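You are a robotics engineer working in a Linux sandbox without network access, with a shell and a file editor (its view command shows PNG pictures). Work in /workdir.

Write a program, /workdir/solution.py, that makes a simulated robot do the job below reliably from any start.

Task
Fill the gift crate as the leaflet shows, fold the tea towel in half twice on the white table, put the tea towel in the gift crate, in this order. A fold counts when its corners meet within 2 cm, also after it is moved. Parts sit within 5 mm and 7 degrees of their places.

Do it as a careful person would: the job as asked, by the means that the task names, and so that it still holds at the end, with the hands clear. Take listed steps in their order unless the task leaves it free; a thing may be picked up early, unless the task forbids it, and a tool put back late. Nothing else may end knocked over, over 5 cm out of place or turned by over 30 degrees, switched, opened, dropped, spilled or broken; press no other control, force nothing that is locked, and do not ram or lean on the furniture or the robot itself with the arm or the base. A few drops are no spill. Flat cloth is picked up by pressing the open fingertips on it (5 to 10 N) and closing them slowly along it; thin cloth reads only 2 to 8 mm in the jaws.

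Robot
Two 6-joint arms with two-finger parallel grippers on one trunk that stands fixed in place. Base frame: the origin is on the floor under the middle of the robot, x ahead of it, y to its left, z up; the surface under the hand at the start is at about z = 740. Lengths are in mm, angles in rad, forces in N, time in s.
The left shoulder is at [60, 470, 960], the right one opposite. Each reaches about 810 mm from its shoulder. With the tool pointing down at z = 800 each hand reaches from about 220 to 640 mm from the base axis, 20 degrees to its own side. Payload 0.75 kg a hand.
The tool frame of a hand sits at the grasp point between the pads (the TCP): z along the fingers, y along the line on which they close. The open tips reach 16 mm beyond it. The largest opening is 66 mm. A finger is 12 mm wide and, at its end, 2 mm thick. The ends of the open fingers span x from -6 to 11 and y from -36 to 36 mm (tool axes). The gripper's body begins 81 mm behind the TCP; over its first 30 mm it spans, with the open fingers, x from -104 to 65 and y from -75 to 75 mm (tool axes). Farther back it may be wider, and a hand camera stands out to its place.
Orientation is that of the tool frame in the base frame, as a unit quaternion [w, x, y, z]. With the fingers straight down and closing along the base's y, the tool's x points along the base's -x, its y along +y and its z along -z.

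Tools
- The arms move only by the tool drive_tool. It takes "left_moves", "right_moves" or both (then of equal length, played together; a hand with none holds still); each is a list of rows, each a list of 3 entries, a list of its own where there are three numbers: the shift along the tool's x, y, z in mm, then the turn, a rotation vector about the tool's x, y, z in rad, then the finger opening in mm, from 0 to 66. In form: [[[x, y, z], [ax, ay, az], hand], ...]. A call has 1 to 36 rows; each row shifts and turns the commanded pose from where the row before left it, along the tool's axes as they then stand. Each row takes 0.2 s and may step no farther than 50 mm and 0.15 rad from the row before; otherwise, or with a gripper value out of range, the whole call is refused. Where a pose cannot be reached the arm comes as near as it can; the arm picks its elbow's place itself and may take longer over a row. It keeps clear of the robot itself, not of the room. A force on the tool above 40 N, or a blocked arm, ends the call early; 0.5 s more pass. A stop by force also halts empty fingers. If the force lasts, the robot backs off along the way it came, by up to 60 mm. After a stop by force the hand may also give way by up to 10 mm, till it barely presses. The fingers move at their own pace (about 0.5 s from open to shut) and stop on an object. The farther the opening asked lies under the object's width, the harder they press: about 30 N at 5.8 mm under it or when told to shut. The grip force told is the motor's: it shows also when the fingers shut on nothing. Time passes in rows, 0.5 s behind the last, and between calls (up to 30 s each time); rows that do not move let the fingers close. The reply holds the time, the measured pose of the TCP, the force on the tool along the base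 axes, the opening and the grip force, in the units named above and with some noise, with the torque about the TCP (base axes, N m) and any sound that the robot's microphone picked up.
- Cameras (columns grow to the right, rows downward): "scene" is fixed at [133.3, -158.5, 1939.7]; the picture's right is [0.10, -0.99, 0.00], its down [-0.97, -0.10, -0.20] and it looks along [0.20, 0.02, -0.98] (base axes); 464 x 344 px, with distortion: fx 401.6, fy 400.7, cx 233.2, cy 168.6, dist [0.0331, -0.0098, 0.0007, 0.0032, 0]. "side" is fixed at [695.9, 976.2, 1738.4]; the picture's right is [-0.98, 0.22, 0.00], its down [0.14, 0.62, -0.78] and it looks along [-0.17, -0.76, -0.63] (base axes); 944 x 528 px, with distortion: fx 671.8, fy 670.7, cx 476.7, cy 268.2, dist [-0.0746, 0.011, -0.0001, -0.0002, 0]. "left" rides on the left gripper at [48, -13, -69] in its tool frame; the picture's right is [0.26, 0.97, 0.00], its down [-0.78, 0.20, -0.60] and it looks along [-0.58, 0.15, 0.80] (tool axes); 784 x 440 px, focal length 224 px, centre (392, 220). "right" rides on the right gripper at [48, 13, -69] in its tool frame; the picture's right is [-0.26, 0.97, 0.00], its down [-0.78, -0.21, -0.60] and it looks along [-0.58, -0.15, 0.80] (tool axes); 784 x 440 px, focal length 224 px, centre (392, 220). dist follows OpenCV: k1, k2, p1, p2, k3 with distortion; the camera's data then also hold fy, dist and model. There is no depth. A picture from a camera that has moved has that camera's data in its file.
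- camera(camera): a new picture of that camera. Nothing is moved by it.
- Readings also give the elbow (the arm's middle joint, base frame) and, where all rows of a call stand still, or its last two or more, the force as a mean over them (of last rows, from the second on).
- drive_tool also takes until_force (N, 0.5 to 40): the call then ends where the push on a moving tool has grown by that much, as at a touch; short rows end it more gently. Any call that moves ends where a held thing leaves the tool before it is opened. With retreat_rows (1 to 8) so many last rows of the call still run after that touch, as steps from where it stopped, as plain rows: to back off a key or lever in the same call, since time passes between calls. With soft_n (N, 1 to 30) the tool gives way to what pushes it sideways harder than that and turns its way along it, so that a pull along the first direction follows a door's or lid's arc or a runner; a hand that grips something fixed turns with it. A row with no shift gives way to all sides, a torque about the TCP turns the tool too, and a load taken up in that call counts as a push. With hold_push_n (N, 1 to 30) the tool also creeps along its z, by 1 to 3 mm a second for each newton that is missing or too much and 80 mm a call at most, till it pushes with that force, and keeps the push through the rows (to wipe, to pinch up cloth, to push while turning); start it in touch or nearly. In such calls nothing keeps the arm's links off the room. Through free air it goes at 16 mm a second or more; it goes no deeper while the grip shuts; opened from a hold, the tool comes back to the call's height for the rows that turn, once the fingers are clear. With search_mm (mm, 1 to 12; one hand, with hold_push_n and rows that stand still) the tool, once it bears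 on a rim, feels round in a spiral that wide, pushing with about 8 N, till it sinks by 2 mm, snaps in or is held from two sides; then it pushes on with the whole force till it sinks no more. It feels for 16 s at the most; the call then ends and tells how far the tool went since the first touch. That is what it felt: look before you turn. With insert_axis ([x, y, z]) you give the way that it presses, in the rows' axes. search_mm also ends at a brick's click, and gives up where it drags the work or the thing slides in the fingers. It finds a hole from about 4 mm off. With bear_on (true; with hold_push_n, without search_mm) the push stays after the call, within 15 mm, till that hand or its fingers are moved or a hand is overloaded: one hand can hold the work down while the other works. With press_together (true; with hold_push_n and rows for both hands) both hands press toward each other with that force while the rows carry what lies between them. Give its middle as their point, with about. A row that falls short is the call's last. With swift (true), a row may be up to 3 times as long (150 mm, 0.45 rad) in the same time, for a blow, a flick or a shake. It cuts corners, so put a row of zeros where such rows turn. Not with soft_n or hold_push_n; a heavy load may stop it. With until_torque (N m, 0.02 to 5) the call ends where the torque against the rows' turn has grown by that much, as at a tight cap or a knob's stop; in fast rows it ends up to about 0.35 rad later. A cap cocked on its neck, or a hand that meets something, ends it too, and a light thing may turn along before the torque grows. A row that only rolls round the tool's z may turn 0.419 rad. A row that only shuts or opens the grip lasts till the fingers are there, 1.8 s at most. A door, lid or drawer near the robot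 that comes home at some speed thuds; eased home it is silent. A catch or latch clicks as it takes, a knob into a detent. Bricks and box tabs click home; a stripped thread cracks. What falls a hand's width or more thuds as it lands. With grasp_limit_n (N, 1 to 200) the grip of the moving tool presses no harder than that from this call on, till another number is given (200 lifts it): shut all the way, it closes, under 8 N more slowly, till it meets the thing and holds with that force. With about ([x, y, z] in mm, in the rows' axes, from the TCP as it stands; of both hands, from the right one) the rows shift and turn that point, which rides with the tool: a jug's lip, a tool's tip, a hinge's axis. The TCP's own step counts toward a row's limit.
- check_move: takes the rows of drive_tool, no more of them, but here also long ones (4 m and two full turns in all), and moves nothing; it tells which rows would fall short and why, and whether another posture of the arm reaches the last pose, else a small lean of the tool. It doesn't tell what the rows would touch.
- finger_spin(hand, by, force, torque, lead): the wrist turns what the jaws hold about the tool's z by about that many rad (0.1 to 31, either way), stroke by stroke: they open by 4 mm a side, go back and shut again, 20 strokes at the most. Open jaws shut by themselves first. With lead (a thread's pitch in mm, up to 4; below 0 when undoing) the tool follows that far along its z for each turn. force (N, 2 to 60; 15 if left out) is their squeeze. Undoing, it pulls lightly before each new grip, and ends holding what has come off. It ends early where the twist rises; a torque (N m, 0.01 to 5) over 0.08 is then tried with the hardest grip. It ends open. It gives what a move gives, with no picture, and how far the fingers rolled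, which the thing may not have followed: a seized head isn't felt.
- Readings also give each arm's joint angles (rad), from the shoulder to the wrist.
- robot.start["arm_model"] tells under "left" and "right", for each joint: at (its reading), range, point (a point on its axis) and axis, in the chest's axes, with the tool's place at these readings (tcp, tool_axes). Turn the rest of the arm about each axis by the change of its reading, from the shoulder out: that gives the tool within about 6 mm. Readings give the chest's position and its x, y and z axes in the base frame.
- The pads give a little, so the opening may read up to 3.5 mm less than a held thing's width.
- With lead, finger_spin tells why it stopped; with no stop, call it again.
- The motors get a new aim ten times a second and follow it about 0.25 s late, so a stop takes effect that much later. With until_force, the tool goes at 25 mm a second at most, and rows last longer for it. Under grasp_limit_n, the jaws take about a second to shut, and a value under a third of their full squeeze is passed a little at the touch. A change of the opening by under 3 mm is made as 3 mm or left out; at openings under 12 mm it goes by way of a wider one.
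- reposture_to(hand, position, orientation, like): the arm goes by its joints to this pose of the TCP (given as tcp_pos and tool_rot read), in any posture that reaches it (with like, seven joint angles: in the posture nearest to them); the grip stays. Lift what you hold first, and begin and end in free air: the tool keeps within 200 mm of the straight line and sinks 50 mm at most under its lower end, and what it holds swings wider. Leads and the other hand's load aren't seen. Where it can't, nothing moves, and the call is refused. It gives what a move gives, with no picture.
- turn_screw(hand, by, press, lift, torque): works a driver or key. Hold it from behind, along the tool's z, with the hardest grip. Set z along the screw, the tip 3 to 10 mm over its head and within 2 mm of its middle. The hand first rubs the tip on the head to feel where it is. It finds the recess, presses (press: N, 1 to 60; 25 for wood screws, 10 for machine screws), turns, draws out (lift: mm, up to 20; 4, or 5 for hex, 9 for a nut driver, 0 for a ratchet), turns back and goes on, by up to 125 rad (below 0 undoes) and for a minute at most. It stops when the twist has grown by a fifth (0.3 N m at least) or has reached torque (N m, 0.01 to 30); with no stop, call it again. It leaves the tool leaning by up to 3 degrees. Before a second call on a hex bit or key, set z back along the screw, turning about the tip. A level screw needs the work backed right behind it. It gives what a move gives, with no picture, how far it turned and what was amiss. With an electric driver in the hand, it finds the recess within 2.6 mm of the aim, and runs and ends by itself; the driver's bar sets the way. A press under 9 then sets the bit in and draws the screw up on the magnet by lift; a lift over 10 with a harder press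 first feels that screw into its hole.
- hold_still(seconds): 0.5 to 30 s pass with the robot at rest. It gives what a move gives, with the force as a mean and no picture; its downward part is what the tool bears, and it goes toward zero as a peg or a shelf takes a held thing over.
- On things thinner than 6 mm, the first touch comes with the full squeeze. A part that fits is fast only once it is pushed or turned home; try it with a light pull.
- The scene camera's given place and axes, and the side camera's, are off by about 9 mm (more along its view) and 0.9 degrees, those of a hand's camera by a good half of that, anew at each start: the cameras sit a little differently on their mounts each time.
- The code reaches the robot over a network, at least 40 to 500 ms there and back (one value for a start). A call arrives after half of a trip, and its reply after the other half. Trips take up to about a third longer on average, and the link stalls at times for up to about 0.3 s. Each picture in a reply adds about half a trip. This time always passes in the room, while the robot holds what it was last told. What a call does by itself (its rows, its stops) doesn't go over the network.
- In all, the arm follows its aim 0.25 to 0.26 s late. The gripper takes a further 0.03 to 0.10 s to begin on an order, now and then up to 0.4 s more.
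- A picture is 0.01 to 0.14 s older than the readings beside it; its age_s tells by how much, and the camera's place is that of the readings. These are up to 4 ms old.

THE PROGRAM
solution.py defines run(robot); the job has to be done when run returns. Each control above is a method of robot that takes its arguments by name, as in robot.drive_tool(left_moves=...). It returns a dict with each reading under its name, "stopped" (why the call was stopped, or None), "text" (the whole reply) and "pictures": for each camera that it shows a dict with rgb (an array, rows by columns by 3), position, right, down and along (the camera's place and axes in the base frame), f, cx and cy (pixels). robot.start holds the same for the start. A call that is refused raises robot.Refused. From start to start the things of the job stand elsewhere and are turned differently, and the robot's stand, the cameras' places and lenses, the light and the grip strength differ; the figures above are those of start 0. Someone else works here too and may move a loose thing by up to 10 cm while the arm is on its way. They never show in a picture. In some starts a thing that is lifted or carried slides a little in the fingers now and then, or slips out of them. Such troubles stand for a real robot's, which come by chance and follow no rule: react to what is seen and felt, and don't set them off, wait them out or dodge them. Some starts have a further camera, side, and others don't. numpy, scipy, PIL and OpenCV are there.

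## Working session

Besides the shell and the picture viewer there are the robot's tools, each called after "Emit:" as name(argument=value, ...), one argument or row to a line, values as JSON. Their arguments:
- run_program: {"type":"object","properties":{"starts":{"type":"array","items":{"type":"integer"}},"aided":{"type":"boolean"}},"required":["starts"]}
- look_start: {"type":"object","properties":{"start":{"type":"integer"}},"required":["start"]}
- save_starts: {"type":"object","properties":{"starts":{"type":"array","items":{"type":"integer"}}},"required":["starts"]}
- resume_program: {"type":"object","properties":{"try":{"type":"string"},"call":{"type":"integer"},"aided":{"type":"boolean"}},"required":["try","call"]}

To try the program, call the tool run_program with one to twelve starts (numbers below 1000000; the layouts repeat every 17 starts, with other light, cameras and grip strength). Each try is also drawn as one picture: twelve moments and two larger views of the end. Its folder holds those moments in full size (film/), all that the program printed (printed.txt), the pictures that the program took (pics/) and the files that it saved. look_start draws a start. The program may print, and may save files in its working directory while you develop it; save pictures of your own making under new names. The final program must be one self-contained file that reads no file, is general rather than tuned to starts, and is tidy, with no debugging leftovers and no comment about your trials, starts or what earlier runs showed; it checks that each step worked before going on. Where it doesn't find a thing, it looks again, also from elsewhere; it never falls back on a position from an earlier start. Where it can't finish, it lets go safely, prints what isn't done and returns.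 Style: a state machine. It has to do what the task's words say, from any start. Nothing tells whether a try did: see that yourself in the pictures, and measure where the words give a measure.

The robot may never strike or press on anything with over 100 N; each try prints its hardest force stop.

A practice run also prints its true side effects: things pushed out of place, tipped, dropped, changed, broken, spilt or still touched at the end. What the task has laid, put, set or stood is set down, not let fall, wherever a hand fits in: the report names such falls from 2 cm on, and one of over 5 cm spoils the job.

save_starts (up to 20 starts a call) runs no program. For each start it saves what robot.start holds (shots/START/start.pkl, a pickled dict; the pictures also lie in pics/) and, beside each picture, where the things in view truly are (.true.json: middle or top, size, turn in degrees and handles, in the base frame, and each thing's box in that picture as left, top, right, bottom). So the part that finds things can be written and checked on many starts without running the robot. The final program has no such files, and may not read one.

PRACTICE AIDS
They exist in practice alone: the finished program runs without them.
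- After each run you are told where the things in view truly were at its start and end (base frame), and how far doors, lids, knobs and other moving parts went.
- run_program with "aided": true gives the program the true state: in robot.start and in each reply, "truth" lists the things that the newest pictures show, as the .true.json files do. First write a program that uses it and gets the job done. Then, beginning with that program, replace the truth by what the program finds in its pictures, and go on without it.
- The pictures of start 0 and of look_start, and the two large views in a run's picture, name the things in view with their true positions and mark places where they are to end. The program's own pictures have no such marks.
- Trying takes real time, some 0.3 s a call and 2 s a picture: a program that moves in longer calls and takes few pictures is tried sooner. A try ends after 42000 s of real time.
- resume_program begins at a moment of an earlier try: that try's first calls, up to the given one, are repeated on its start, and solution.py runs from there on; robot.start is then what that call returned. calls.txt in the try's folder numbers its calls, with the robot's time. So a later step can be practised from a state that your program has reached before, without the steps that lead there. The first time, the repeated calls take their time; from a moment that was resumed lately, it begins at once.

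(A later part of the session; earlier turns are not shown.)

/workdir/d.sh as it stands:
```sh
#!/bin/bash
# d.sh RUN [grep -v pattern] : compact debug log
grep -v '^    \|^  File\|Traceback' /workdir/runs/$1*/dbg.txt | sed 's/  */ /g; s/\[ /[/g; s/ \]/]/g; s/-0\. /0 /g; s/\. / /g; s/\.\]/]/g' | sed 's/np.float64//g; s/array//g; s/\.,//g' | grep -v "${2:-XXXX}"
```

```bash
cd /workdir && cat src/g_bench.py; cat exp/s1.py
```

```text
# --------------------------------------------------------------------------
# The bench: what stands where, and moving and looking among it
# --------------------------------------------------------------------------

WORK_AREA, CELL = ((190, -680), (810, 520)), 3.0
FLOOR = floor_plan(*WORK_AREA, CELL, TABLE)


def near(T, reach):
    return T[:2, 3] - reach, T[:2, 3] + reach


def at_floor(grid, points):
    """The values under points of a grid that is laid out like FLOOR."""
    return sample(grid, (np.asarray(points) - FLOOR[0, 0])[:, 1::-1] / CELL)


def standing(T, z=TABLE):
    return level(at_height(T[:3, 3], z), heading(T[:3, 0]))


def table_edges(view):
    """Where the white table ends toward the robot, and on the left."""
    light = np.nan_to_num(view.read(view.shades.min(-1), FLOOR), nan=-3)
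    x, y = FLOOR[:, 0, 0], FLOOR[0, :, 1]
    along_x = np.percentile(light[:, abs(y) < 330], 70, axis=1)
    along_y = np.percentile(light[abs(x - 460) < 150], 70, axis=0)
    rise, fall = (ndimage.gaussian_filter1d(np.exp(profile), 2, order=1) for profile in (along_x, along_y))
    return x[(rise * (x < 340)).argmax()], y[(fall * (y > 250)).argmin()]


class Bench(Rig):
    def __init__(self, robot):
        super().__init__(robot)
        self.parts = leaflet_parts()
        self.marks = {}  # model: landmark, for the things that stand still
        self.fixtures = {}  # model: pose, for the holder, the leaflet and the block
        self.heap = []  # the room that the crumpled towel takes up, as an obstacle
        self.edges = None  # the table's near x and its left y

    @property
    def crate(self):
        return self.marks[CRATE].pose

    def other(self, arm):
        return self.left if arm is self.right else self.right

    def nearest(self, point):
        return self.left if point[1] > 0 else self.right

    def resting(self, model, T):
        """The pose near T in which a thing stands or lies on the table or the crate's floor; T if it leans on something."""
        middle = model.middle
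        ground = TABLE + Crate.FLOOR * (abs(apply(inv(self.crate) @ T, middle)[:2]).max() < Crate.INNER)
        flat = level(at_height(apply(T, middle), ground), heading(T[:3, 2]) + math.pi / 2) @ model.lying
        for still in (standing(T, ground), flat):
            if still[:3, 2] @ T[:3, 2] > 0.98 and norm(apply(still, middle) - apply(T, middle)) < 7:
                return still
        return T

    def forget(self, part):
        """The part, with its stand, no longer serves as a landmark."""
        self.marks = {model: mark for model, mark in self.marks.items() if part.model not in model.members}

    def load(self, arm):
        return next((part for part in self.parts if part.arm is arm), None)

    def things(self, without=None):
        """The rigid things on the table, each with its pose."""
        found = list(self.fixtures.items())
        found += [(part.model, part.pose) for part in self.parts
                  if part.pose is not None and part is not without and not part.packed]
        if CRATE in self.marks:
            found += [(CRATE, self.crate)] + [(part.model, self.crate @ part.home) for part in self.parts if part.packed]
        return found

    def obstacles(self, without=None):
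        return [(ROOM, pose(-5 * UP))] + self.things(without)

    def surroundings(self, arm):
        """All that an arm has to pass: the obstacles, the towel, and the other arm with its load."""
        other = self.other(arm)
        found, load = self.obstacles() + [(hand(round(other.width)), other.pose)], self.load(other)
        found += [(Solid(other.parts()[-2]), pose())] + self.heap
        return found + ([] if load is None else [(load.model, other.pose @ load.in_hand)])

    def free_space(self, things):
        """For each point of FLOOR, how far it is from these things and from the table's edges."""
        free = ((FLOOR[..., 0] > self.edges[0]) & (FLOOR[..., 1] < self.edges[1])).astype(np.uint8)
        for solid, T in things:
            cells = (apply(T, solid.points) - FLOOR[0, 0])[:, 1::-1] / CELL
            cv2.fillConvexPoly(free, cv2.convexHull(cells.round().astype(np.int32)), 0)
        return ndimage.distance_transform_edt(free) * CELL

    def way(self, arm, T, opening=None):
        return route(arm, T, arm.opening if opening is None else opening, self.load(arm), self.surroundings(arm))

    def go(self, arm, T, opening=None):
        self.move(self.way(arm, T, opening))

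    def aside(self, arm):
        """The way to a place where the arm covers nothing; with a load it stays over the table."""
        place = (280, 690 * arm.outward, 990) if self.load(arm) is None else (360, 435 * arm.outward - 135, 920)
        return self.way(arm, pose(place, downward(0.3 * arm.outward)))

    def park(self):
        self.move(*map(self.aside, self.arms))

    def make_way(self, arm, T, reach):
        if norm(arm.pose[:3, 3] - T[:3, 3]) < reach:
            self.move(self.aside(arm))

    def squeeze(self, arm, opening):
        self.move(Path(arm).open(opening).wait(1))

    def withdraw(self, arm, d, step=12.0):
        """Go straight by d, as far as that is in reach."""
        self.move(Path(arm).line(reachable(arm, arm.goal, d), step))

    def peek(self, arm, point, distance, yaw=0.0, lean=0.25):
        self.go(arm, gaze(arm, point, distance, yaw, lean), OPEN)
        return self.look(arm)

    def mark(self, model, view, fit):
        self.marks[model] = self.survey.landmark(fit.pose)
        self.sighted(view, self.marks[model], fit)

    def recognise(self, view, model, shift=4.0, turn=0.015):
        """Look for a standing thing where it was, and learn from it. Tells whether it shows there."""
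        pivot = None if view.arm is None else pose(view.arm.pose[:3, 3])
        fit = model.fit(view, self.marks[model].pose, shift, turn, pivot)
        seen = fit.merit > 0.5 and fit.used.mean() > (0.15 if model is CRATE else 0.5)
        dbg('  rec', view.arm and view.arm.side, model.colour, len(model.parts), fit.count, fit.merit, g6(fit.x)) if fit.count else 0  # DEV
        if seen:
            self.sighted(view, self.marks[model], fit)
        return seen

    def observe(self, view, first=None):
        """Learn from all the standing things in a view, beginning with one that may be far off."""
        if view.arm is not None and view.arm.width > 50:
            self.seat_camera(view)
        if first is None or self.recognise(view, first, 7.0, 0.035):
            for model in [model for model in self.marks if model is not first]:
                self.recognise(view, model)

    def views(self, last=None):
        """Views to look for a thing in, each with its area: where it was last, then from above, then from all around."""
        if last is not None:
            yield self.peek(self.nearest(last[:3, 3]), at_height(last[:3, 3], TABLE), 330), near(last, 150)
        self.park()
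        yield self.look(), WORK_AREA
        spots = [vec(x, y, TABLE) for x in (620, 380) for y in (330, 110, -110, -330, -550)]
        for spot in spots if last is None else sorted(spots, key=lambda spot: norm(spot - last[:3, 3])):
            seeker = self.nearest(spot)
            self.move(self.aside(self.other(seeker)))
            yield self.peek(seeker, spot, 380), near(pose(spot), 230)

    def search(self, find):
        """The first view that shows a thing, and the fit in it."""
        for view, area in self.views():
            fit = find(view, *area)
            dbg('  search', view.arm and view.arm.side, fit and fit.merit, fit and fit.pose[:3, 3])  # DEV
            if fit is not None:
                return view, fit
        raise Trouble("it is nowhere to be seen")

    def acquire(self, arm, model, find, distance):
        """First sight of a landmark by a hand whose camera may still be off by some degrees."""
        place = self.marks[model].pose
        for yaw, lean in ((0, 0.1), (0.5, 0.3), (-0.5, 0.3)):
            view = self.peek(arm, place[:3, 3], distance, yaw, lean)
            rough = find(view, *near(place, 90))
            guesses = [place]
            if rough is not None:
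                turn = wrap(heading(rough.pose[:3, 0]) - heading(place[:3, 0]), math.pi / 2)
                guesses.append(level(rough.pose[:3, 3], heading(place[:3, 0]) + turn))
            fit = max((model.fit(view, guess, shift, 0.05, pose(pivot[:3, 3])) for guess in guesses
                       for shift, pivot in ((18, arm.pose), (10, guess))), key=lambda fit: fit.merit)
            dbg('  acquire', arm.side, rough and rough.merit, fit.count, fit.merit, g6(fit.x))  # DEV
            if fit.merit > 0.45 and fit.used.mean() > 0.4:
                return view, fit
        raise Trouble("the hand's camera does not show it")

    def locate_crate(self):
        """Find the crate and which way it faces, and calibrate the right arm on it."""
        def weigh(view, fit):
            pivot = None if view.arm is None else pose(view.arm.pose[:3, 3])
            first = fit.pose @ QUARTERS[-round(heading((inv(mark.first) @ fit.pose)[:3, 0]) / (math.pi / 2))]
            fits = [CRATE.fit(view, first @ turn, 2, 0.008, pivot) for turn in QUARTERS]
            best = max(fits, key=lambda fit: fit.merit)
            dbg('  crate', fit.count, [round(f.merit, 2) for f in fits], g6(fit.x))  # DEV
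            if best.merit > 0.5:
                self.sighted(view, mark, best)
            merits[:] += [fit.merit for fit in fits]
            mark.turn = QUARTERS[merits.argmax()]
        self.marks.pop(CRATE, None)
        view, fit = self.search(find_crate)
        mark, merits = self.survey.landmark(fit.pose), np.zeros(4)
        self.marks[CRATE] = mark
        weigh(view, fit)
        weigh(*self.acquire(self.right, CRATE, find_crate, 330))
        for distance, yaw, lean in ((280, 0.7, 0.5), (250, 1.6, 0.1), (250, -0.6, -0.1), (220, -1.5, 0.5)):
            view = self.peek(self.right, self.crate[:3, 3], distance, yaw, lean)
            self.seat_camera(view)
            weigh(view, CRATE.fit(view, self.crate, 7, 0.035, pose(self.right.pose[:3, 3])))

    def follow_crate(self):
        """See from above whether the crate has been moved."""
        self.park()
        view, before = self.masked(self.look()), self.crate
        fit = find_crate(view, *near(before, 130))
        if fit is not None:
            turned = min((fit.pose @ turn for turn in QUARTERS), key=lambda T: norm(gap(before, T)[3:]))
            dbg('  follow', g6(gap(before, turned)))  # DEV
            if norm(gap(before, turned) * (1, 1, 0, 0, 0, 150)) > 8:
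                self.mark(CRATE, view, CRATE.fit(view, standing(turned), (4, 4, 1), 0.012))

    def masked(self, view, without=None, models=()):
        """The view with all the parts hidden that are packed or held, and the things of some models."""
        view = copy.copy(view)
        placed = [apply(T, piece) for model, T in self.things() if model in models for piece in model.parts]
        for part in self.parts:
            if part is not without and (part.packed or part.arm is not None):
                T = self.crate @ part.home if part.packed else part.arm.pose @ part.in_hand
                placed += [apply(T, piece) for piece in part.model.parts]
        view.hidden = view.hidden | view.cover(placed, 1 if models else 3)
        return view

    def towel_pixels(self, view):
        """The largest patches of red checks in a view, as a mask."""
        jars = view.cover([apply(T, model.points) for model, T in self.things() if model in JARS.values()], 3)
        red = (view.shades @ vec(1, -1.8, 0.8) > 0.11) & (view.shades[..., 0] > -1.9) & (view.hidden | jars == 0)
        labels, count = ndimage.label(red, np.ones((3, 3)))
        sizes = np.r_[0, np.bincount(labels.ravel())[1:]]
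        return (ndimage.binary_fill_holes((sizes > max(150, sizes.max() / 6))[labels]) > view.hidden).astype(np.uint8)

    def towel_points(self, view, area=WORK_AREA, cell=CELL, z=TABLE + 2):
        """The points of a level grid that the towel covers."""
        plan = floor_plan(*area, cell, z)
        return plan[sample(255 * self.towel_pixels(view), view.project(plan)) > 127]

    def look_at_crate(self, arm):
        """A view of the crate, in which it lies exactly where it is thought to stand. Follows it if it has slid."""
        view = self.look(arm)
        bare = self.masked(view)
        fit = CRATE.fit(bare, self.crate, (4, 4, 2), 0.012, pose(arm.pose[:3, 3]))
        dbg('  crate', arm.side, fit.count, fit.merit, g6(fit.x))  # DEV
        if fit.count >= 15 and fit.score > 0.38:
            if arm is self.right and (norm(fit.x[:2]) > 2.5 or abs(fit.x[5]) > 0.012):
                self.mark(CRATE, bare, fit)
            else:
                self.sighted(bare, self.marks[CRATE], fit)
            view.T = bare.T if arm is self.right else self.crate @ inv(fit.pose) @ bare.T
        elif fit.count >= 15 and arm is self.right:
            raise Trouble("the crate is not where it was")
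        return view

    def check_load(self, part, *views):
        """Make sure that the hand still holds the part, and measure how."""
        arm = part.arm
        if not part.grip.fits(arm.width):
            raise Trouble("it is not in the fingers")
        belief = Belief(arm.pose @ part.in_hand, (2, 0.6, 2), (0.015, 0.05, 0.015), arm.pose @ pose(TIP - 6 * UP))
        for view in views or [self.look(arm)]:
            fit = part.model.refit(self.masked(view, part), belief, self.crate if views else None)
            dbg('  load', view.arm.side, part.name, arm.width, fit.count, fit.merit, g6(fit.x), 'err', err(part, fit.pose), rel_err(self, part, fit.pose))  # DEV
            if fit.merit > 0.35 + 0.35 * ramp(norm(fit.x[3:]), 0.06, 0.14):
                belief = fit
        part.in_hand = inv(arm.pose) @ belief.pose

import os
K = int((os.getcwd().split('start') + ['0'])[1] or 0)
CYCLE = [0]; CYCLES = 2
_take_folded, _make_room = Folder.take_folded, Job.make_room
def make_room(self):
    global SLIDE
    b = self.bench
    if hasattr(LOG, 'n') and not CYCLE[1:]:
        CYCLE.append(1)
        b.follow_crate(); home = b.crate[:3, 3].copy()
        other = home + (-150 if home[1] > -300 else 130) * EY
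        V = [(2, 2), (1.2, 0), (4, 0), (2, 0), (4, 5), (1.2, 4)]
        for i in range(4):
            SLIDE = V[(K + i) % 6]
            b.look(); before = [seat_err(p) for p in b.parts[1:5]]
            self.packer.slide_crate(home if i % 2 else other)
            b.look(); after = [seat_err(p) for p in b.parts[1:5]]
            with contextlib.suppress(Exception): dbg('SLID', SLIDE, i % 2, np.linalg.norm(np.subtract(after, before)[:, :2], axis=1).round(1), np.array(after)[:, :2].round().ravel())
    SLIDE = 2, 0
    return _make_room(self)
def take_folded(self):
    CYCLE[0] += 1
    return State.LIFT_TOWEL if CYCLE[0] < CYCLES else _take_folded(self)
Job.make_room, Folder.take_folded = make_room, take_folded
def run(robot): guarded(lambda: Job(robot).run())
```

```bash
cd /workdir && for s in 150 151; do echo == $s; python tmp/tr.py 051_start$s 'syrup dipper' 0 5000 | head -30; done; cat tmp/tr.py; cat tmp/pick.py; cat tmp/lg.py
```

```text
== 150
0 [629.0, 203.0, 800.0] -87 0
233 [629.0, 203.0, 845.0] -87 1
235 [362.0, -48.0, 923.0] -136 1
247 [558.0, -239.0, 851.0] 163 1
251 [553.0, -237.0, 830.0] 163 2
257 [552.0, -240.0, 826.0] 163 1
259 [553.0, -239.0, 822.0] 165 2
261 [552.0, -237.0, 827.0] 165 3
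263 [554.0, -239.0, 822.0] 166 4
265 [546.0, -241.0, 825.0] 166 5
267 [546.0, -238.0, 819.0] 166 5
268 [546.0, -238.0, 814.0] 167 5
269 [546.0, -238.0, 801.0] 167 7
270 [545.0, -238.0, 795.0] 167 7
285 [556.0, -158.0, 787.0] 165 41
286 [558.0, -98.0, 785.0] 166 39
299 [549.0, -129.0, 785.0] 168 39
300 [549.0, -171.0, 785.0] 168 39
301 [551.0, -214.0, 785.0] 170 39
315 [556.0, -96.0, 785.0] 167 39
328 [545.0, -155.0, 785.0] 170 39
329 [547.0, -215.0, 785.0] 170 39
== 151
0 [640.0, 336.0, 800.0] -74 0
259 [639.0, 337.0, 849.0] -77 0
262 [366.0, -50.0, 927.0] 117 0
274 [365.0, -50.0, 923.0] 117 0
275 [340.0, -73.0, 845.0] 155 1
279 [340.0, -75.0, 827.0] 156 3
284 [340.0, -79.0, 829.0] 156 3
287 [339.0, -78.0, 822.0] 156 3
290 [338.0, -78.0, 826.0] 156 5
292 [338.0, -75.0, 822.0] 156 6
294 [340.0, -83.0, 825.0] 156 7
295 [339.0, -83.0, 818.0] 156 7
296 [340.0, -84.0, 813.0] 156 7
297 [339.0, -83.0, 799.0] 156 7
298 [339.0, -84.0, 794.0] 156 7
313 [326.0, -77.0, 778.0] 95 52
314 [328.0, -110.0, 778.0] 78 52
315 [330.0, -153.0, 778.0] 77 52
316 [331.0, -195.0, 778.0] 77 52
317 [331.0, -222.0, 778.0] 77 52
330 [337.0, -87.0, 778.0] 77 54
331 [337.0, -80.0, 779.0] 77 54
344 [336.0, -140.0, 781.0] 71 62
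345 [334.0, -128.0, 788.0] -70 180
359 [327.0, -63.0, 789.0] -75 180
360 [325.0, -52.0, 788.0] -77 180
411 [398.0, -56.0, 747.0] -95 85
413 [398.0, -63.0, 747.0] -105 85
430 [432.0, -24.0, 747.0] 77 85
432 [435.0, -16.0, 747.0] 133 85
"tr.py RUN name n n.. : truth of a thing at the first picture from call n on"
import pickle,sys,glob,numpy as np
f=open(glob.glob('runs/%s*'%sys.argv[1])[0]+'/log.pkl','rb');ns=[int(a) for a in sys.argv[3:]];last=None
while True:
    try: n,name,kw,r,t=pickle.load(f)
    except Exception: break
    for t in r.get('truth') or []:
        if sys.argv[2] in t['name'] and 'leaf' not in t['name'] and 'top' not in t:
            k=(np.round(t['centre']).tolist(),round(t['yaw']),round(t.get('tilt',0)))
            if (not ns or ns[0]<=n<=ns[-1]) and (last is None or np.abs(np.subtract(k[0],last[0])).max()>3 or abs(k[2]-last[2])>3): print(n,*k);last=k
"pick.py RUNPREFIX ncols scale n n n ... -> tmp/a.png"
import cv2,numpy as np,glob,sys
run=glob.glob('runs/%s*'%sys.argv[1])[0];nc=int(sys.argv[2]);k=float(sys.argv[3]);a=[]
for n in sys.argv[4:]:
    if '_' in n: run=glob.glob('runs/%s*'%n)[0];continue
    lo,hi=(list(map(int,n.split('-')))*2)[:2] if '-' not in n else map(int,n.split('-'))
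    for i in range(lo,hi+1):
        for fn in glob.glob(run+'/im/%03d_*.png'%i):
            x=cv2.imread(fn);s=min(784*k/x.shape[1],440*k/x.shape[0]);x=cv2.resize(x,None,fx=s,fy=s,interpolation=cv2.INTER_AREA)
            t=np.zeros((int(440*k)+1,int(784*k)+1,3),np.uint8);t[:x.shape[0],:x.shape[1]]=x
            cv2.putText(t,run.split('start')[-1]+':'+fn.split('/')[-1][:-4],(3,14),0,.5,(0,255,255),1);a.append(t)
while len(a)%nc:a.append(a[0]*0)
cv2.imwrite('tmp/a.png',np.vstack([np.hstack(a[i:i+nc]) for i in range(0,len(a),nc)]))
import pickle,sys,glob
import numpy as np
run=glob.glob('runs/%s*'%sys.argv[1])[0]; lo,hi=map(int,sys.argv[2].split('-'))
f=open(run+'/log.pkl','rb')
while True:
    try: n,name,kw,r,t=pickle.load(f)
    except Exception: break
    if lo<=n<=hi and name!='camera':
        print(n,name,{k:([round(x[2],1) for x in v] if 'moves' in k else v) for k,v in kw.items()},'->',r.get('time_s'),r.get('stopped'),[ (r.get(s+'_width'),r.get(s+'_grasp_force'),r.get(s+'_force')) for s in('left','right')])
        if len(sys.argv)>3: print('    ',r['text'][:300].replace('\n',' | '))
```

```bash
cd /workdir && for s in 150 151 152 153 154 155 156 157 158 159 160 161; do echo == $s; ./d.sh 051_start$s ' off \|route' | grep -E 'thread|place divider|missed its' | cut -c1-200; done
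```

```text
== 150
[47 59s] place divider 1.46
[62 80s] thread [-1.6 -2.9 25.9 -2 0.7 -0.1] [0.5 -0.9 2.1 -0.3 -0.6 0.1] [6.3 -0.7 0.5] [0.8 0 25 0 2]
== 151
[47 63s] place divider 1.82
[62 84s] thread [-0.3 1.3 25.7 -0.2 -0.6 0.4] [0.3 1.4 1.1 0.2 -0.1 0.3] [4.4 5.3 0] [-1.5 -0.9 24 0 3]
== 152
[48 86s] place divider 1.4
[62 111s] thread [-0.4 -5.3 25.4 -1.9 0.2 -0.2] [3 1.7 1.4 0.4 -0.6 -0.1] [6.3 1.7 0.2] [0.8 0 25 0 2]
== 153
[48 58s] place divider 1.73
[64 83s] thread [1.2 2.1 23.9 0.3 -3.6 0.6] [2.2 0.4 0.3 0.2 -0.1 0.3] [3.4 1.1 0.5] [0.8 -1 24 1 4]
[64 83s] TROUBLE PLACE one end has missed its slot
[73 94s] place divider 1.73
[88 118s] thread [1.6 1.8 24 -0.1 -3.1 0.4] [2.1 0 0.2 0.1 0.2 -0.1] [2.9 0.5 -0.1] [2 -1 25 0 3]
[88 118s] TROUBLE PLACE one end has missed its slot
[97 128s] place divider 1.73
[112 152s] thread [2.9 2.6 22.7 0.3 -3.1 0.4] [2.7 -0.3 -0.3 -0.1 0 0.1] [4.3 0.3 0.5] [1 1 24 0 3]
[112 152s] TROUBLE PLACE one end has missed its slot
[121 162s] place divider 1.73
[133 184s] thread [-6.3 2.6 25.1 0 4.7 0.3] [2.9 1.2 0.5 0.1 0.1 0] [3.6 0.7 -0.5] [8 -1 26 0 4]
[133 184s] TROUBLE PLACE one end has missed its slot
[142 194s] place divider 1.72
[157 218s] thread [1.2 0.8 23 0.3 -3 0.3] [1 0 -0.2 0.1 0 0] [4 0.3 0.4] [1 1 24 0 3]
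[157 218s] TROUBLE PLACE one end has missed its slot
[166 228s] place divider 1.72
[182 253s] thread [2.6 3.5 22.5 1.2 0.3 0.6] [3.4 0.3 0.6 0.2 -0.5 0.4] [4.5 0.3 -2.8] [1.2 1 25 0 1]
== 154
[49 66s] place divider 1.34
[65 88s] thread [-0.4 -3 24.8 -1.3 0.2 -0.9] [1.9 0.3 0.3 0.4 -0.1 -0.1] [7.4 2 0.8] [0.4 0.1 24 0 2]
== 155
[50 62s] place divider 2.84
[66 88s] thread [-1.3 -1.4 27.1 -0.9 1.9 0.1] [-1.5 -0.5 2.2 0.4 0.2 -0.1] [-4.4 -3 0.5] [-0.3 -1 26 0 3]
== 156
[47 55s] place divider 2.23
[63 76s] thread [-4.4 -1.4 27 0 3.7 -0.2] [0.8 -1.3 3.6 0.1 -0.5 -0.2] [-0.6 1.2 0.4] [4.2 -1.1 27 0 3]
[63 76s] TROUBLE PLACE one end has missed its slot
[72 84s] place divider 2.23
[88 106s] thread [0.1 -1.9 23.7 0.1 1.5 -0.2] [0.8 -1.7 0.3 0 -0.2 -0.2] [0.7 0 0.1] [0.2 -1 24 0 1]
== 157
[46 59s] place divider 1.23
[60 79s] thread [-0.8 -0.5 23.5 -0.3 0.2 -0.8] [1.3 2.1 0 0.2 -0.1 -0.4] [4.5 2.8 -0.6] [-1.6 0.1 24 0 2]
== 158
[49 55s] place divider 5.12
[64 76s] thread [-1.4 1.2 21.7 1.3 3.4 -0.4] [0.1 1.6 -1.5 0.3 0.3 0.3] [-8.4 -3.4 2.6] [-0.1 -1.6 22 1 5]
[64 76s] TROUBLE PLACE one end has missed its slot
[73 86s] place divider 5.23
[89 111s] thread [-0.1 -0.6 19.7 2.2 -1.1 -0.6] [2 3.1 -3.5 -1.4 -0.1 -0.5] [9.1 4.5 -0.6] [0.6 -4.7 21 2 4]
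== 159
[47 56s] place divider 5.15
[63 82s] thread [3.5 -1.2 25.6 -0.1 2.2 -0.5] [-0.3 -1 1.7 -0.2 -0.1 0.2] [-6.1 -2.9 2.6] [0.7 2.7 27 1 3]
[63 82s] TROUBLE PLACE one end has missed its slot
[72 92s] place divider 5.07
[86 114s] thread [5.8 1.4 28.3 -0.3 -1.2 0.2] [3.3 -1.4 5.1 -0.5 -0.3 0.2] [-8.1 -3.9 2.5] [3.7 1.9 30 0 2]
[132 172s] place divider 5.13
[148 197s] thread [3.7 2.4 28.7 0.6 -1.7 0.5] [3 -0.1 4.9 -0.1 -0.5 0.7] [-8.7 -3.3 0.9] [0.3 2.2 29 0 3]
== 160
[49 73s] place divider 1.88
[61 93s] thread [-0.7 -1.1 23.4 -1.1 0.6 -0.3] [-0.4 -1.1 0 -0.1 0.2 -0.2] [-2.9 -4.6 -0.2] [-1 -0.7 23 0 2]
== 161
[47 76s] place divider 1.39
[60 99s] thread [1.8 -4.1 22.3 -1.3 0.3 -0.6] [2 -0.3 -1.2 0.2 -0.2 -0.2] [5.1 0.3 -0.4] [0.7 0.7 23 0 2]
```

```bash
cd /workdir && ./d.sh 051_start150 ' off \|route' | awk -F'[][ ]' '$2>=244 && $2<=290' | cut -c1-230; echo; ./d.sh 051_start151 ' off \|route' | awk -F'[][ ]' '$2>=275 && $2<=314' | cut -c1-230
```

```text
[244 293s] closed 17.8 [0.1 -0.4 -1 0.1 0 -0.2]
[246 295s] == PLACE
[246 295s] place dipper 0.76
[249 299s] crate left 61 0.74 [0 1.4 1.4 0.3 0.2 -0]
[250 299s] crate right 23 0.78 [-0.2 0.3 -0.2 0.3 -0.1 0.1]
[250 299s] load left dipper 17.8 15 0.89 [0 -0.1 -2.8 0.2 0.1 -0.1] err [-0.2 -0.9 1.2 0 0.7 1] [-0.6 -0.4 1.2]
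[250 299s] load right dipper 17.8 42 0.74 [-2 -0.4 3.6 -0.4 1.6 0.1] err [1.7 -1.1 -1.7 0 1 1] [-0.5 1.5 -1.7]
[253 302s] crate left 58 0.73 [-0.2 1.8 1.1 0.3 0.2 0]
[254 302s] crate right 10 0.66 [0.2 0.1 0.4 0.1 0 -0.2]
[254 302s] load left dipper 17.8 17 0.55 [4.2 0 1.6 -0.1 -4 0] err [0.4 -0.8 -3.9 0 3.9 2] [-0.6 0.2 -3.9]
[254 302s] load right dipper 17.8 26 0.74 [-4.5 -0.2 -1 0 3 -0] err [2.2 -1 -1.7 0 0.9 2] [-0.4 2 -1.7]
[258 307s] sink 0 0 [-0.7 0.7 25.9 0 0 0.2] [-2 -0.7 4.7]
[259 308s] sink 0 0 [2.1 0.3 25.6 0.1 -0.7 -0.1] [-2.2 -1.4 7.8]
[260 309s] sink 0 0 [2.4 0.3 25.6 0.1 -0.7 -0.1] [-1.2 -0.6 7.8]
[263 313s] sink 2.7 0 [2 0.2 25.4 0 -0.7 -0.2] [0.7 -0.5 6.8]
[264 314s] sink 2.7 0 [2.2 0.2 25.3 0.1 -0.8 -0] [1.2 0 8.6]
[267 318s] sink 2.7 180 [0.2 0.5 21.7 -0.1 0.1 0.1] [0.7 0.1 2]
[268 319s] sink 2.7 180 [-0.7 0.3 16.7 0.2 -0.1 0.1] [0.2 0.2 1.1]
[269 321s] sink 2.7 180 [0.8 0.4 3.9 -0.1 0.1 -0.2] [0 -0.4 1.5]
[270 322s] sink 2.7 180 [0.5 0.6 -2.1 -0.1 0.1 -0] [0.5 0.6 2.2]
[272 325s] == CHECK_PART
[273 325s] crate left 59 0.75 [0.5 1.2 0.8 0.2 0.2 -0.1]
[274 325s] crate right 14 0.82 [1.7 0 0.3 0 0.4 -0.1]
[275 329s] verify dipper left 16 0.54 [-1.1 1.2 -4.1 0.7 0.3 -0.1] true [-0.9 -8.4 -0.5 78 9]
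[275 329s] verify dipper right 19 0.82 [0.7 0.1 -4.4 0.1 -1.8 0.1] true [-0.9 -8.4 -0.5 78 9]
[275 329s] == NEXT_PART
[275 329s] == MAKE_ROOM
[277 331s] follow [1 -0.7 -2.9 0.5 -0.1 0.1]
[280 333s] follow [1 -0.6 -2.8 0.5 -0.1 0]
[280 333s] slide [0 130 0] -91.02 [437.0, -345.0, 760.0]
[282 336s] crate right 22 0.65 [2.7 0.7 0.7 0 -0.3 0]
[289 359s] follow [-7.2 1.6 -1.9 1.1 -0.6 -1.5]
[289 359s] slide [-1.92 1.38 0] -92.5 [441.0, -217.0, 760.0]
[290 359s] SLID (2, 2) 0 [1.3 0.6 0.7 2.7] [0 -1 0 3 3 2 3 -0]

[277 368s] crate left 52 0.68 [-1.4 0.5 -0.9 0.3 -0.3 0]
[278 368s] crate right 14 0.82 [-0.5 -0.3 -0.2 0 0 -0.1]
[278 368s] load left dipper 17.5 6 0.65 [-1.5 -0.1 -0.6 0 -0.5 0] err [-5.1 2.8 2.1 0 0.3 1] [-1 1.2 2.1]
[278 368s] load right dipper 17.5 37 0.43 [1.9 0.1 1.3 0.8 -1.9 -0.2] err [-4.6 2.6 0.5 0 1.9 1] [-0.6 1 0.5]
[282 372s] crate left 48 0.68 [-0.1 0.1 -0.5 0.1 -0.1 0]
[283 372s] crate right 11 0.82 [-0.6 -0.5 -0.7 0 0.1 -0.1]
[283 372s] load left dipper 17.5 3 0.0 [0 0 0 0 0 0] err [-4.8 1.6 0.2 0 0.2 3] [-0.9 0 0.2]
[283 372s] load right dipper 17.5 25 0.57 [-1.8 -0.1 2 0.4 -0.8 -0.1] err [-4.9 4.4 -1.4 0 0.8 3] [-0.6 2.7 -1.4]
[287 377s] sink 0 0 [-0.1 0.7 26.7 0.3 0.1 0.2] [-0.6 -1.3 5.1]
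[288 378s] sink 0 0 [-0.2 1.6 26.2 0.4 -0.2 0.1] [0.4 -1 9.1]
[289 379s] sink 0 0 [-0.4 2.5 26.3 0.4 -0.3 0] [0.3 0.2 9.6]
[292 384s] sink 2.7 0 [-1 2.3 26.2 0.7 0.2 -0.2] [-0.6 -0.1 9.4]
[293 384s] sink 2.7 0 [-1 2.5 26.1 0.7 0.2 -0.2] [-0.8 0.3 10.1]
[295 388s] sink 2.7 180 [-0.4 0.3 21.4 0.1 0.1 -0.1] [-0.2 0.4 1.4]
[296 389s] sink 2.7 180 [0.3 -0.8 16.8 -0.3 -0.1 0.1] [0.7 0.1 0.9]
[297 391s] sink 2.7 180 [-0.5 0.4 2.8 0.1 0.2 -0.1] [0.6 -0.7 2]
[298 392s] sink 2.7 180 [-0.2 -0.3 -2.1 0.1 0 -0.1] [-0.3 -0.4 6.2]
[300 395s] == CHECK_PART
[301 395s] crate left 52 0.65 [-0.1 0.2 -0.2 0 0 0]
[302 395s] crate right 14 0.72 [-0.7 -0.7 -0.3 0 -0.1 -0.1]
[303 401s] verify dipper left 4 0.0 [0 0 0 0 0 -0] true [-1.7 -9 -0.5 -33 7]
[303 401s] verify dipper right 19 0.87 [-1.4 -2.2 -2.7 1 -0.2 0.1] true [-1.7 -9 -0.5 -33 7]
[303 401s] == NEXT_PART
[303 401s] == MAKE_ROOM
[305 404s] follow [3.6 -3.8 -7.6 1.3 -0.9 0.4]
[308 406s] follow [1.3 -1.3 -2.3 0.3 -0.4 -0]
[308 406s] slide [0 -150 0] 8.93 [464.0, -172.0, 760.0]
[310 409s] crate right 24 0.63 [-1 2 0.5 -0.1 -0.1 -0.4]
```

```bash
cd /workdir && for s in 152 153 154 155 156 157 159 160 161; do echo == $s; ./d.sh 051_start$s ' off \|route' | grep -E 'verify (spoon|dipper)' | cut -c1-200;  ./d.sh 051_start$s ' off \|route' | awk '/place (spoon|dipper)/{p=1} /== CHECK/{p=0} p&&/sink/{printf "%s/%s ", $4,$5} /place (spoon|dipper)/{printf "\n%s: ", $4}'; echo; done
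```

```text
== 152
[235 399s] verify spoon left 18 0.96 [0.8 -0.2 0.2 0.1 -0.5 0.6] true [0.5 0.6 0.1 0 0]
[235 399s] verify spoon right 29 0.72 [1.9 1.2 -0.7 0.8 -0.6 2.8] true [0.5 0.6 0.1 0 0]
[280 480s] verify dipper left 20 0.68 [1.6 0.8 -0.8 -0.1 0.3 0.2] true [0 0.6 0.5 -61 0]
[280 480s] verify dipper right 17 0.87 [0.8 1.3 0.1 0.1 -0.7 -0] true [0 0.6 0.5 -61 0]

spoon: 0/0 0/0 0/0 0/0 
dipper: 0/0 0/0 0/0 0/0 
== 153
[347 475s] verify spoon left 13 0.96 [-0.2 -0.7 2.3 1.2 0.1 -0] true [-1 -1.5 0.1 0 0]
[347 475s] verify spoon right 34 0.61 [1.2 -1 0.1 0.8 0.3 1.7] true [-1 -1.5 0.1 0 0]
[388 531s] verify dipper left 15 0.57 [0.5 -0.6 -3.2 0.3 -0.2 0.1] true [0 -0.5 0.5 -32 1]
[388 531s] verify dipper right 12 0.66 [-0.5 -0.9 -3.2 -0.6 2.2 0.1] true [0 -0.5 0.5 -32 1]

spoon: 0/0 0/0 0/0 0/0 0/0 
dipper: 0/0 0/0 0/0 0/0 0/0 
== 154
[251 332s] verify spoon left 21 0.91 [0.5 0.1 0.1 0.3 0.5 0.1] true [1.9 1.8 0.1 -1 0]
[251 332s] verify spoon right 28 0.77 [1.1 0.9 -1.1 -0.3 1.1 1.2] true [1.9 1.8 0.1 -1 0]
[297 394s] verify dipper left 18 0.76 [1.6 -1.7 1.5 2.4 1.2 -0] true [0.9 -1.2 0.5 78 3]
[297 394s] verify dipper right 15 0.89 [0.5 -2.8 1.1 3.6 -0.4 -0.5] true [0.9 -1.2 0.5 78 3]

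spoon: 0/0 0/0 0/0 0/0 
dipper: 0/0 0/0 0/0 0/0 
== 155
[227 287s] verify spoon left 21 0.9 [-1.6 0.4 0.6 -1.3 -2.1 0] true [-1.1 1.7 0.1 -1 3]
[227 287s] verify spoon right 29 0.83 [-0.3 2 0.1 -0.5 -2.8 1.7] true [-1.1 1.7 0.1 -1 3]
[275 345s] verify dipper left 16 0.39 [-0.1 -0.3 -2.9 0.9 0.6 0] true [-0.1 -1.2 0.5 -11 3]
[275 345s] verify dipper right 22 0.71 [-2.3 -0.8 -2.5 -0.3 2.3 0.1] true [-0.1 -1.2 0.5 -11 3]
[279 349s] verify dipper right 26 0.64 [-3.5 -0.1 -2.8 -0.3 4.8 0] true [-0.1 -1.2 0.5 -11 3]
[279 349s] verify dipper right 23 0.8 [-3.5 -0.2 -0.5 3.6 3.1 -0.7] true [-0.1 -1.2 0.5 -11 3]

spoon: 0/0 0/0 0/0 0/0 
dipper: 0/0 0/0 0/0 0/0 0/0 0/0 
== 156
[330 388s] verify spoon left 16 0.97 [-0.1 0.1 3.1 0.9 -3 0.2] true [-2.5 -0.6 0.1 0 3]
[330 388s] verify spoon right 29 0.84 [0.4 -0.3 1.2 0.9 -2.2 2.4] true [-2.5 -0.6 0.1 0 3]
[373 442s] verify dipper left 9 0.75 [1.7 2.3 2 -1.1 -0.7 -0] true [0 1.4 0.5 47 4]
[373 442s] verify dipper right 23 0.74 [2.1 3.5 0.1 -1.2 0.9 -0.1] true [0 1.4 0.5 47 4]

spoon: 0/0 0/0 0/0 2.7/0 2.7/0 2.7/180 2.7/180 2.7/180 2.7/180 
dipper: 0/0 0/0 0/0 0/0 0/0 0/0 
== 157
[242 314s] verify spoon left 13 0.95 [-0.5 0.5 -0.2 -1.1 -1.1 0.3] true [0 0.3 0.1 -1 1]
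[242 314s] verify spoon right 7 0.4 [-1.7 -0.8 -0.4 -1.6 -1 0.3] true [0 0.3 0.1 -1 1]
[286 371s] verify dipper left 22 0.74 [-2 0.4 -0.2 -0.9 -1.8 -0] true [1 2.3 0.5 -70 1]
[286 371s] verify dipper right 26 0.73 [0.4 1.3 0.9 -1.3 0.7 -0.2] true [1 2.3 0.5 -70 1]

spoon: 0/0 0/0 0/0 0/0 0/0 0/0 
dipper: 0/0 0/0 0/0 0/0 
== 159
[355 454s] verify spoon left 1 0.0 [0 0 0 0 0 0] true [-1.3 -0.2 0.1 -1 1]
[355 454s] verify spoon right 7 0.4 [0 -0.9 0 -0.2 0 0] true [-1.3 -0.2 0.1 -1 1]
[359 458s] verify spoon right 0 0.0 [0 0 0 0 0 -0] true [-1.3 -0.2 0.1 -1 1]
[359 458s] verify spoon right 24 0.89 [0 2.6 2.5 0.1 -0.4 -0.6] true [-1.3 -0.2 0.1 -1 1]
[406 517s] verify dipper left 20 0.87 [1.3 2.5 1 -1.3 2.4 0] true [0 0.4 0.5 61 2]
[406 517s] verify dipper right 21 0.74 [-1.6 0.4 0.7 -2.8 3.2 -0] true [0 0.4 0.5 61 2]

spoon: 0/0 0/0 0/0 0/0 
dipper: 0/0 0/0 0/0 0/0 2.7/0 2.7/0 2.7/0 
== 160
[229 322s] verify spoon left 19 0.75 [2.1 0.1 0.2 -0.4 -0.4 0.4] true [1.5 -1.2 0.1 0 1]
[229 322s] verify spoon right 12 0.37 [2.2 -2.1 -0.2 -1.5 -1 0.3] true [1.5 -1.2 0.1 0 1]
[275 391s] verify dipper left 6 0.73 [-1.4 0.5 -7.1 0 -0.3 0] true [-0.5 -1.2 0.5 -32 4]
[275 391s] verify dipper right 21 0.81 [-2.7 -1.4 -7.2 -1.4 1.2 0.2] true [-0.5 -1.2 0.5 -32 4]
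[279 396s] verify dipper right 15 0.61 [0.7 4.1 0.5 9.5 0.6 -0.1] true [-0.5 -1.2 0.5 -32 4]
[279 396s] verify dipper right 10 0.88 [-1.7 3 0.7 10.2 -0.7 -0.1] true [-0.5 -1.2 0.5 -32 4]
[281 398s] verify dipper right 10 0.91 [-2 -1.4 -2.3 0.6 -0.9 0.1] true [-0.5 -1.2 0.5 -32 4]
[281 398s] verify dipper right 28 0.73 [-0.6 -1.7 -1.1 3.5 -2.5 0.1] true [-0.5 -1.2 0.5 -32 4]

spoon: 0/0 0/0 0/0 2.7/0 2.7/0 2.7/180 2.7/180 2.7/180 2.7/180 
dipper: 0/0 0/0 0/0 0/0 
== 161
[221 340s] verify spoon left 21 0.99 [-0.8 0 1.9 0 0.5 -0.3] true [1.6 0.3 0.1 -1 0]
[221 340s] verify spoon right 29 0.65 [-0.7 0.3 1.7 0.7 0.5 1.6] true [1.6 0.3 0.1 -1 0]
[261 404s] verify dipper left 19 0.61 [0.2 -3.6 -6.3 0.2 -1 -0] true [0.9 -1.3 0.5 -79 4]
[261 404s] verify dipper right 15 0.92 [0.4 -1.7 -4.6 -1 -0.9 -0.1] true [0.9 -1.3 0.5 -79 4]

spoon: 0/0 0/0 0/0 0/0 0/0 
dipper: 0/0 0/0 0/0 0/0 
```

```bash
cd /workdir && python tmp/pick.py 051_start150 2 1.0 253-254 273-274 051_start151 282-283 301-302
```

```text
(no output)
```

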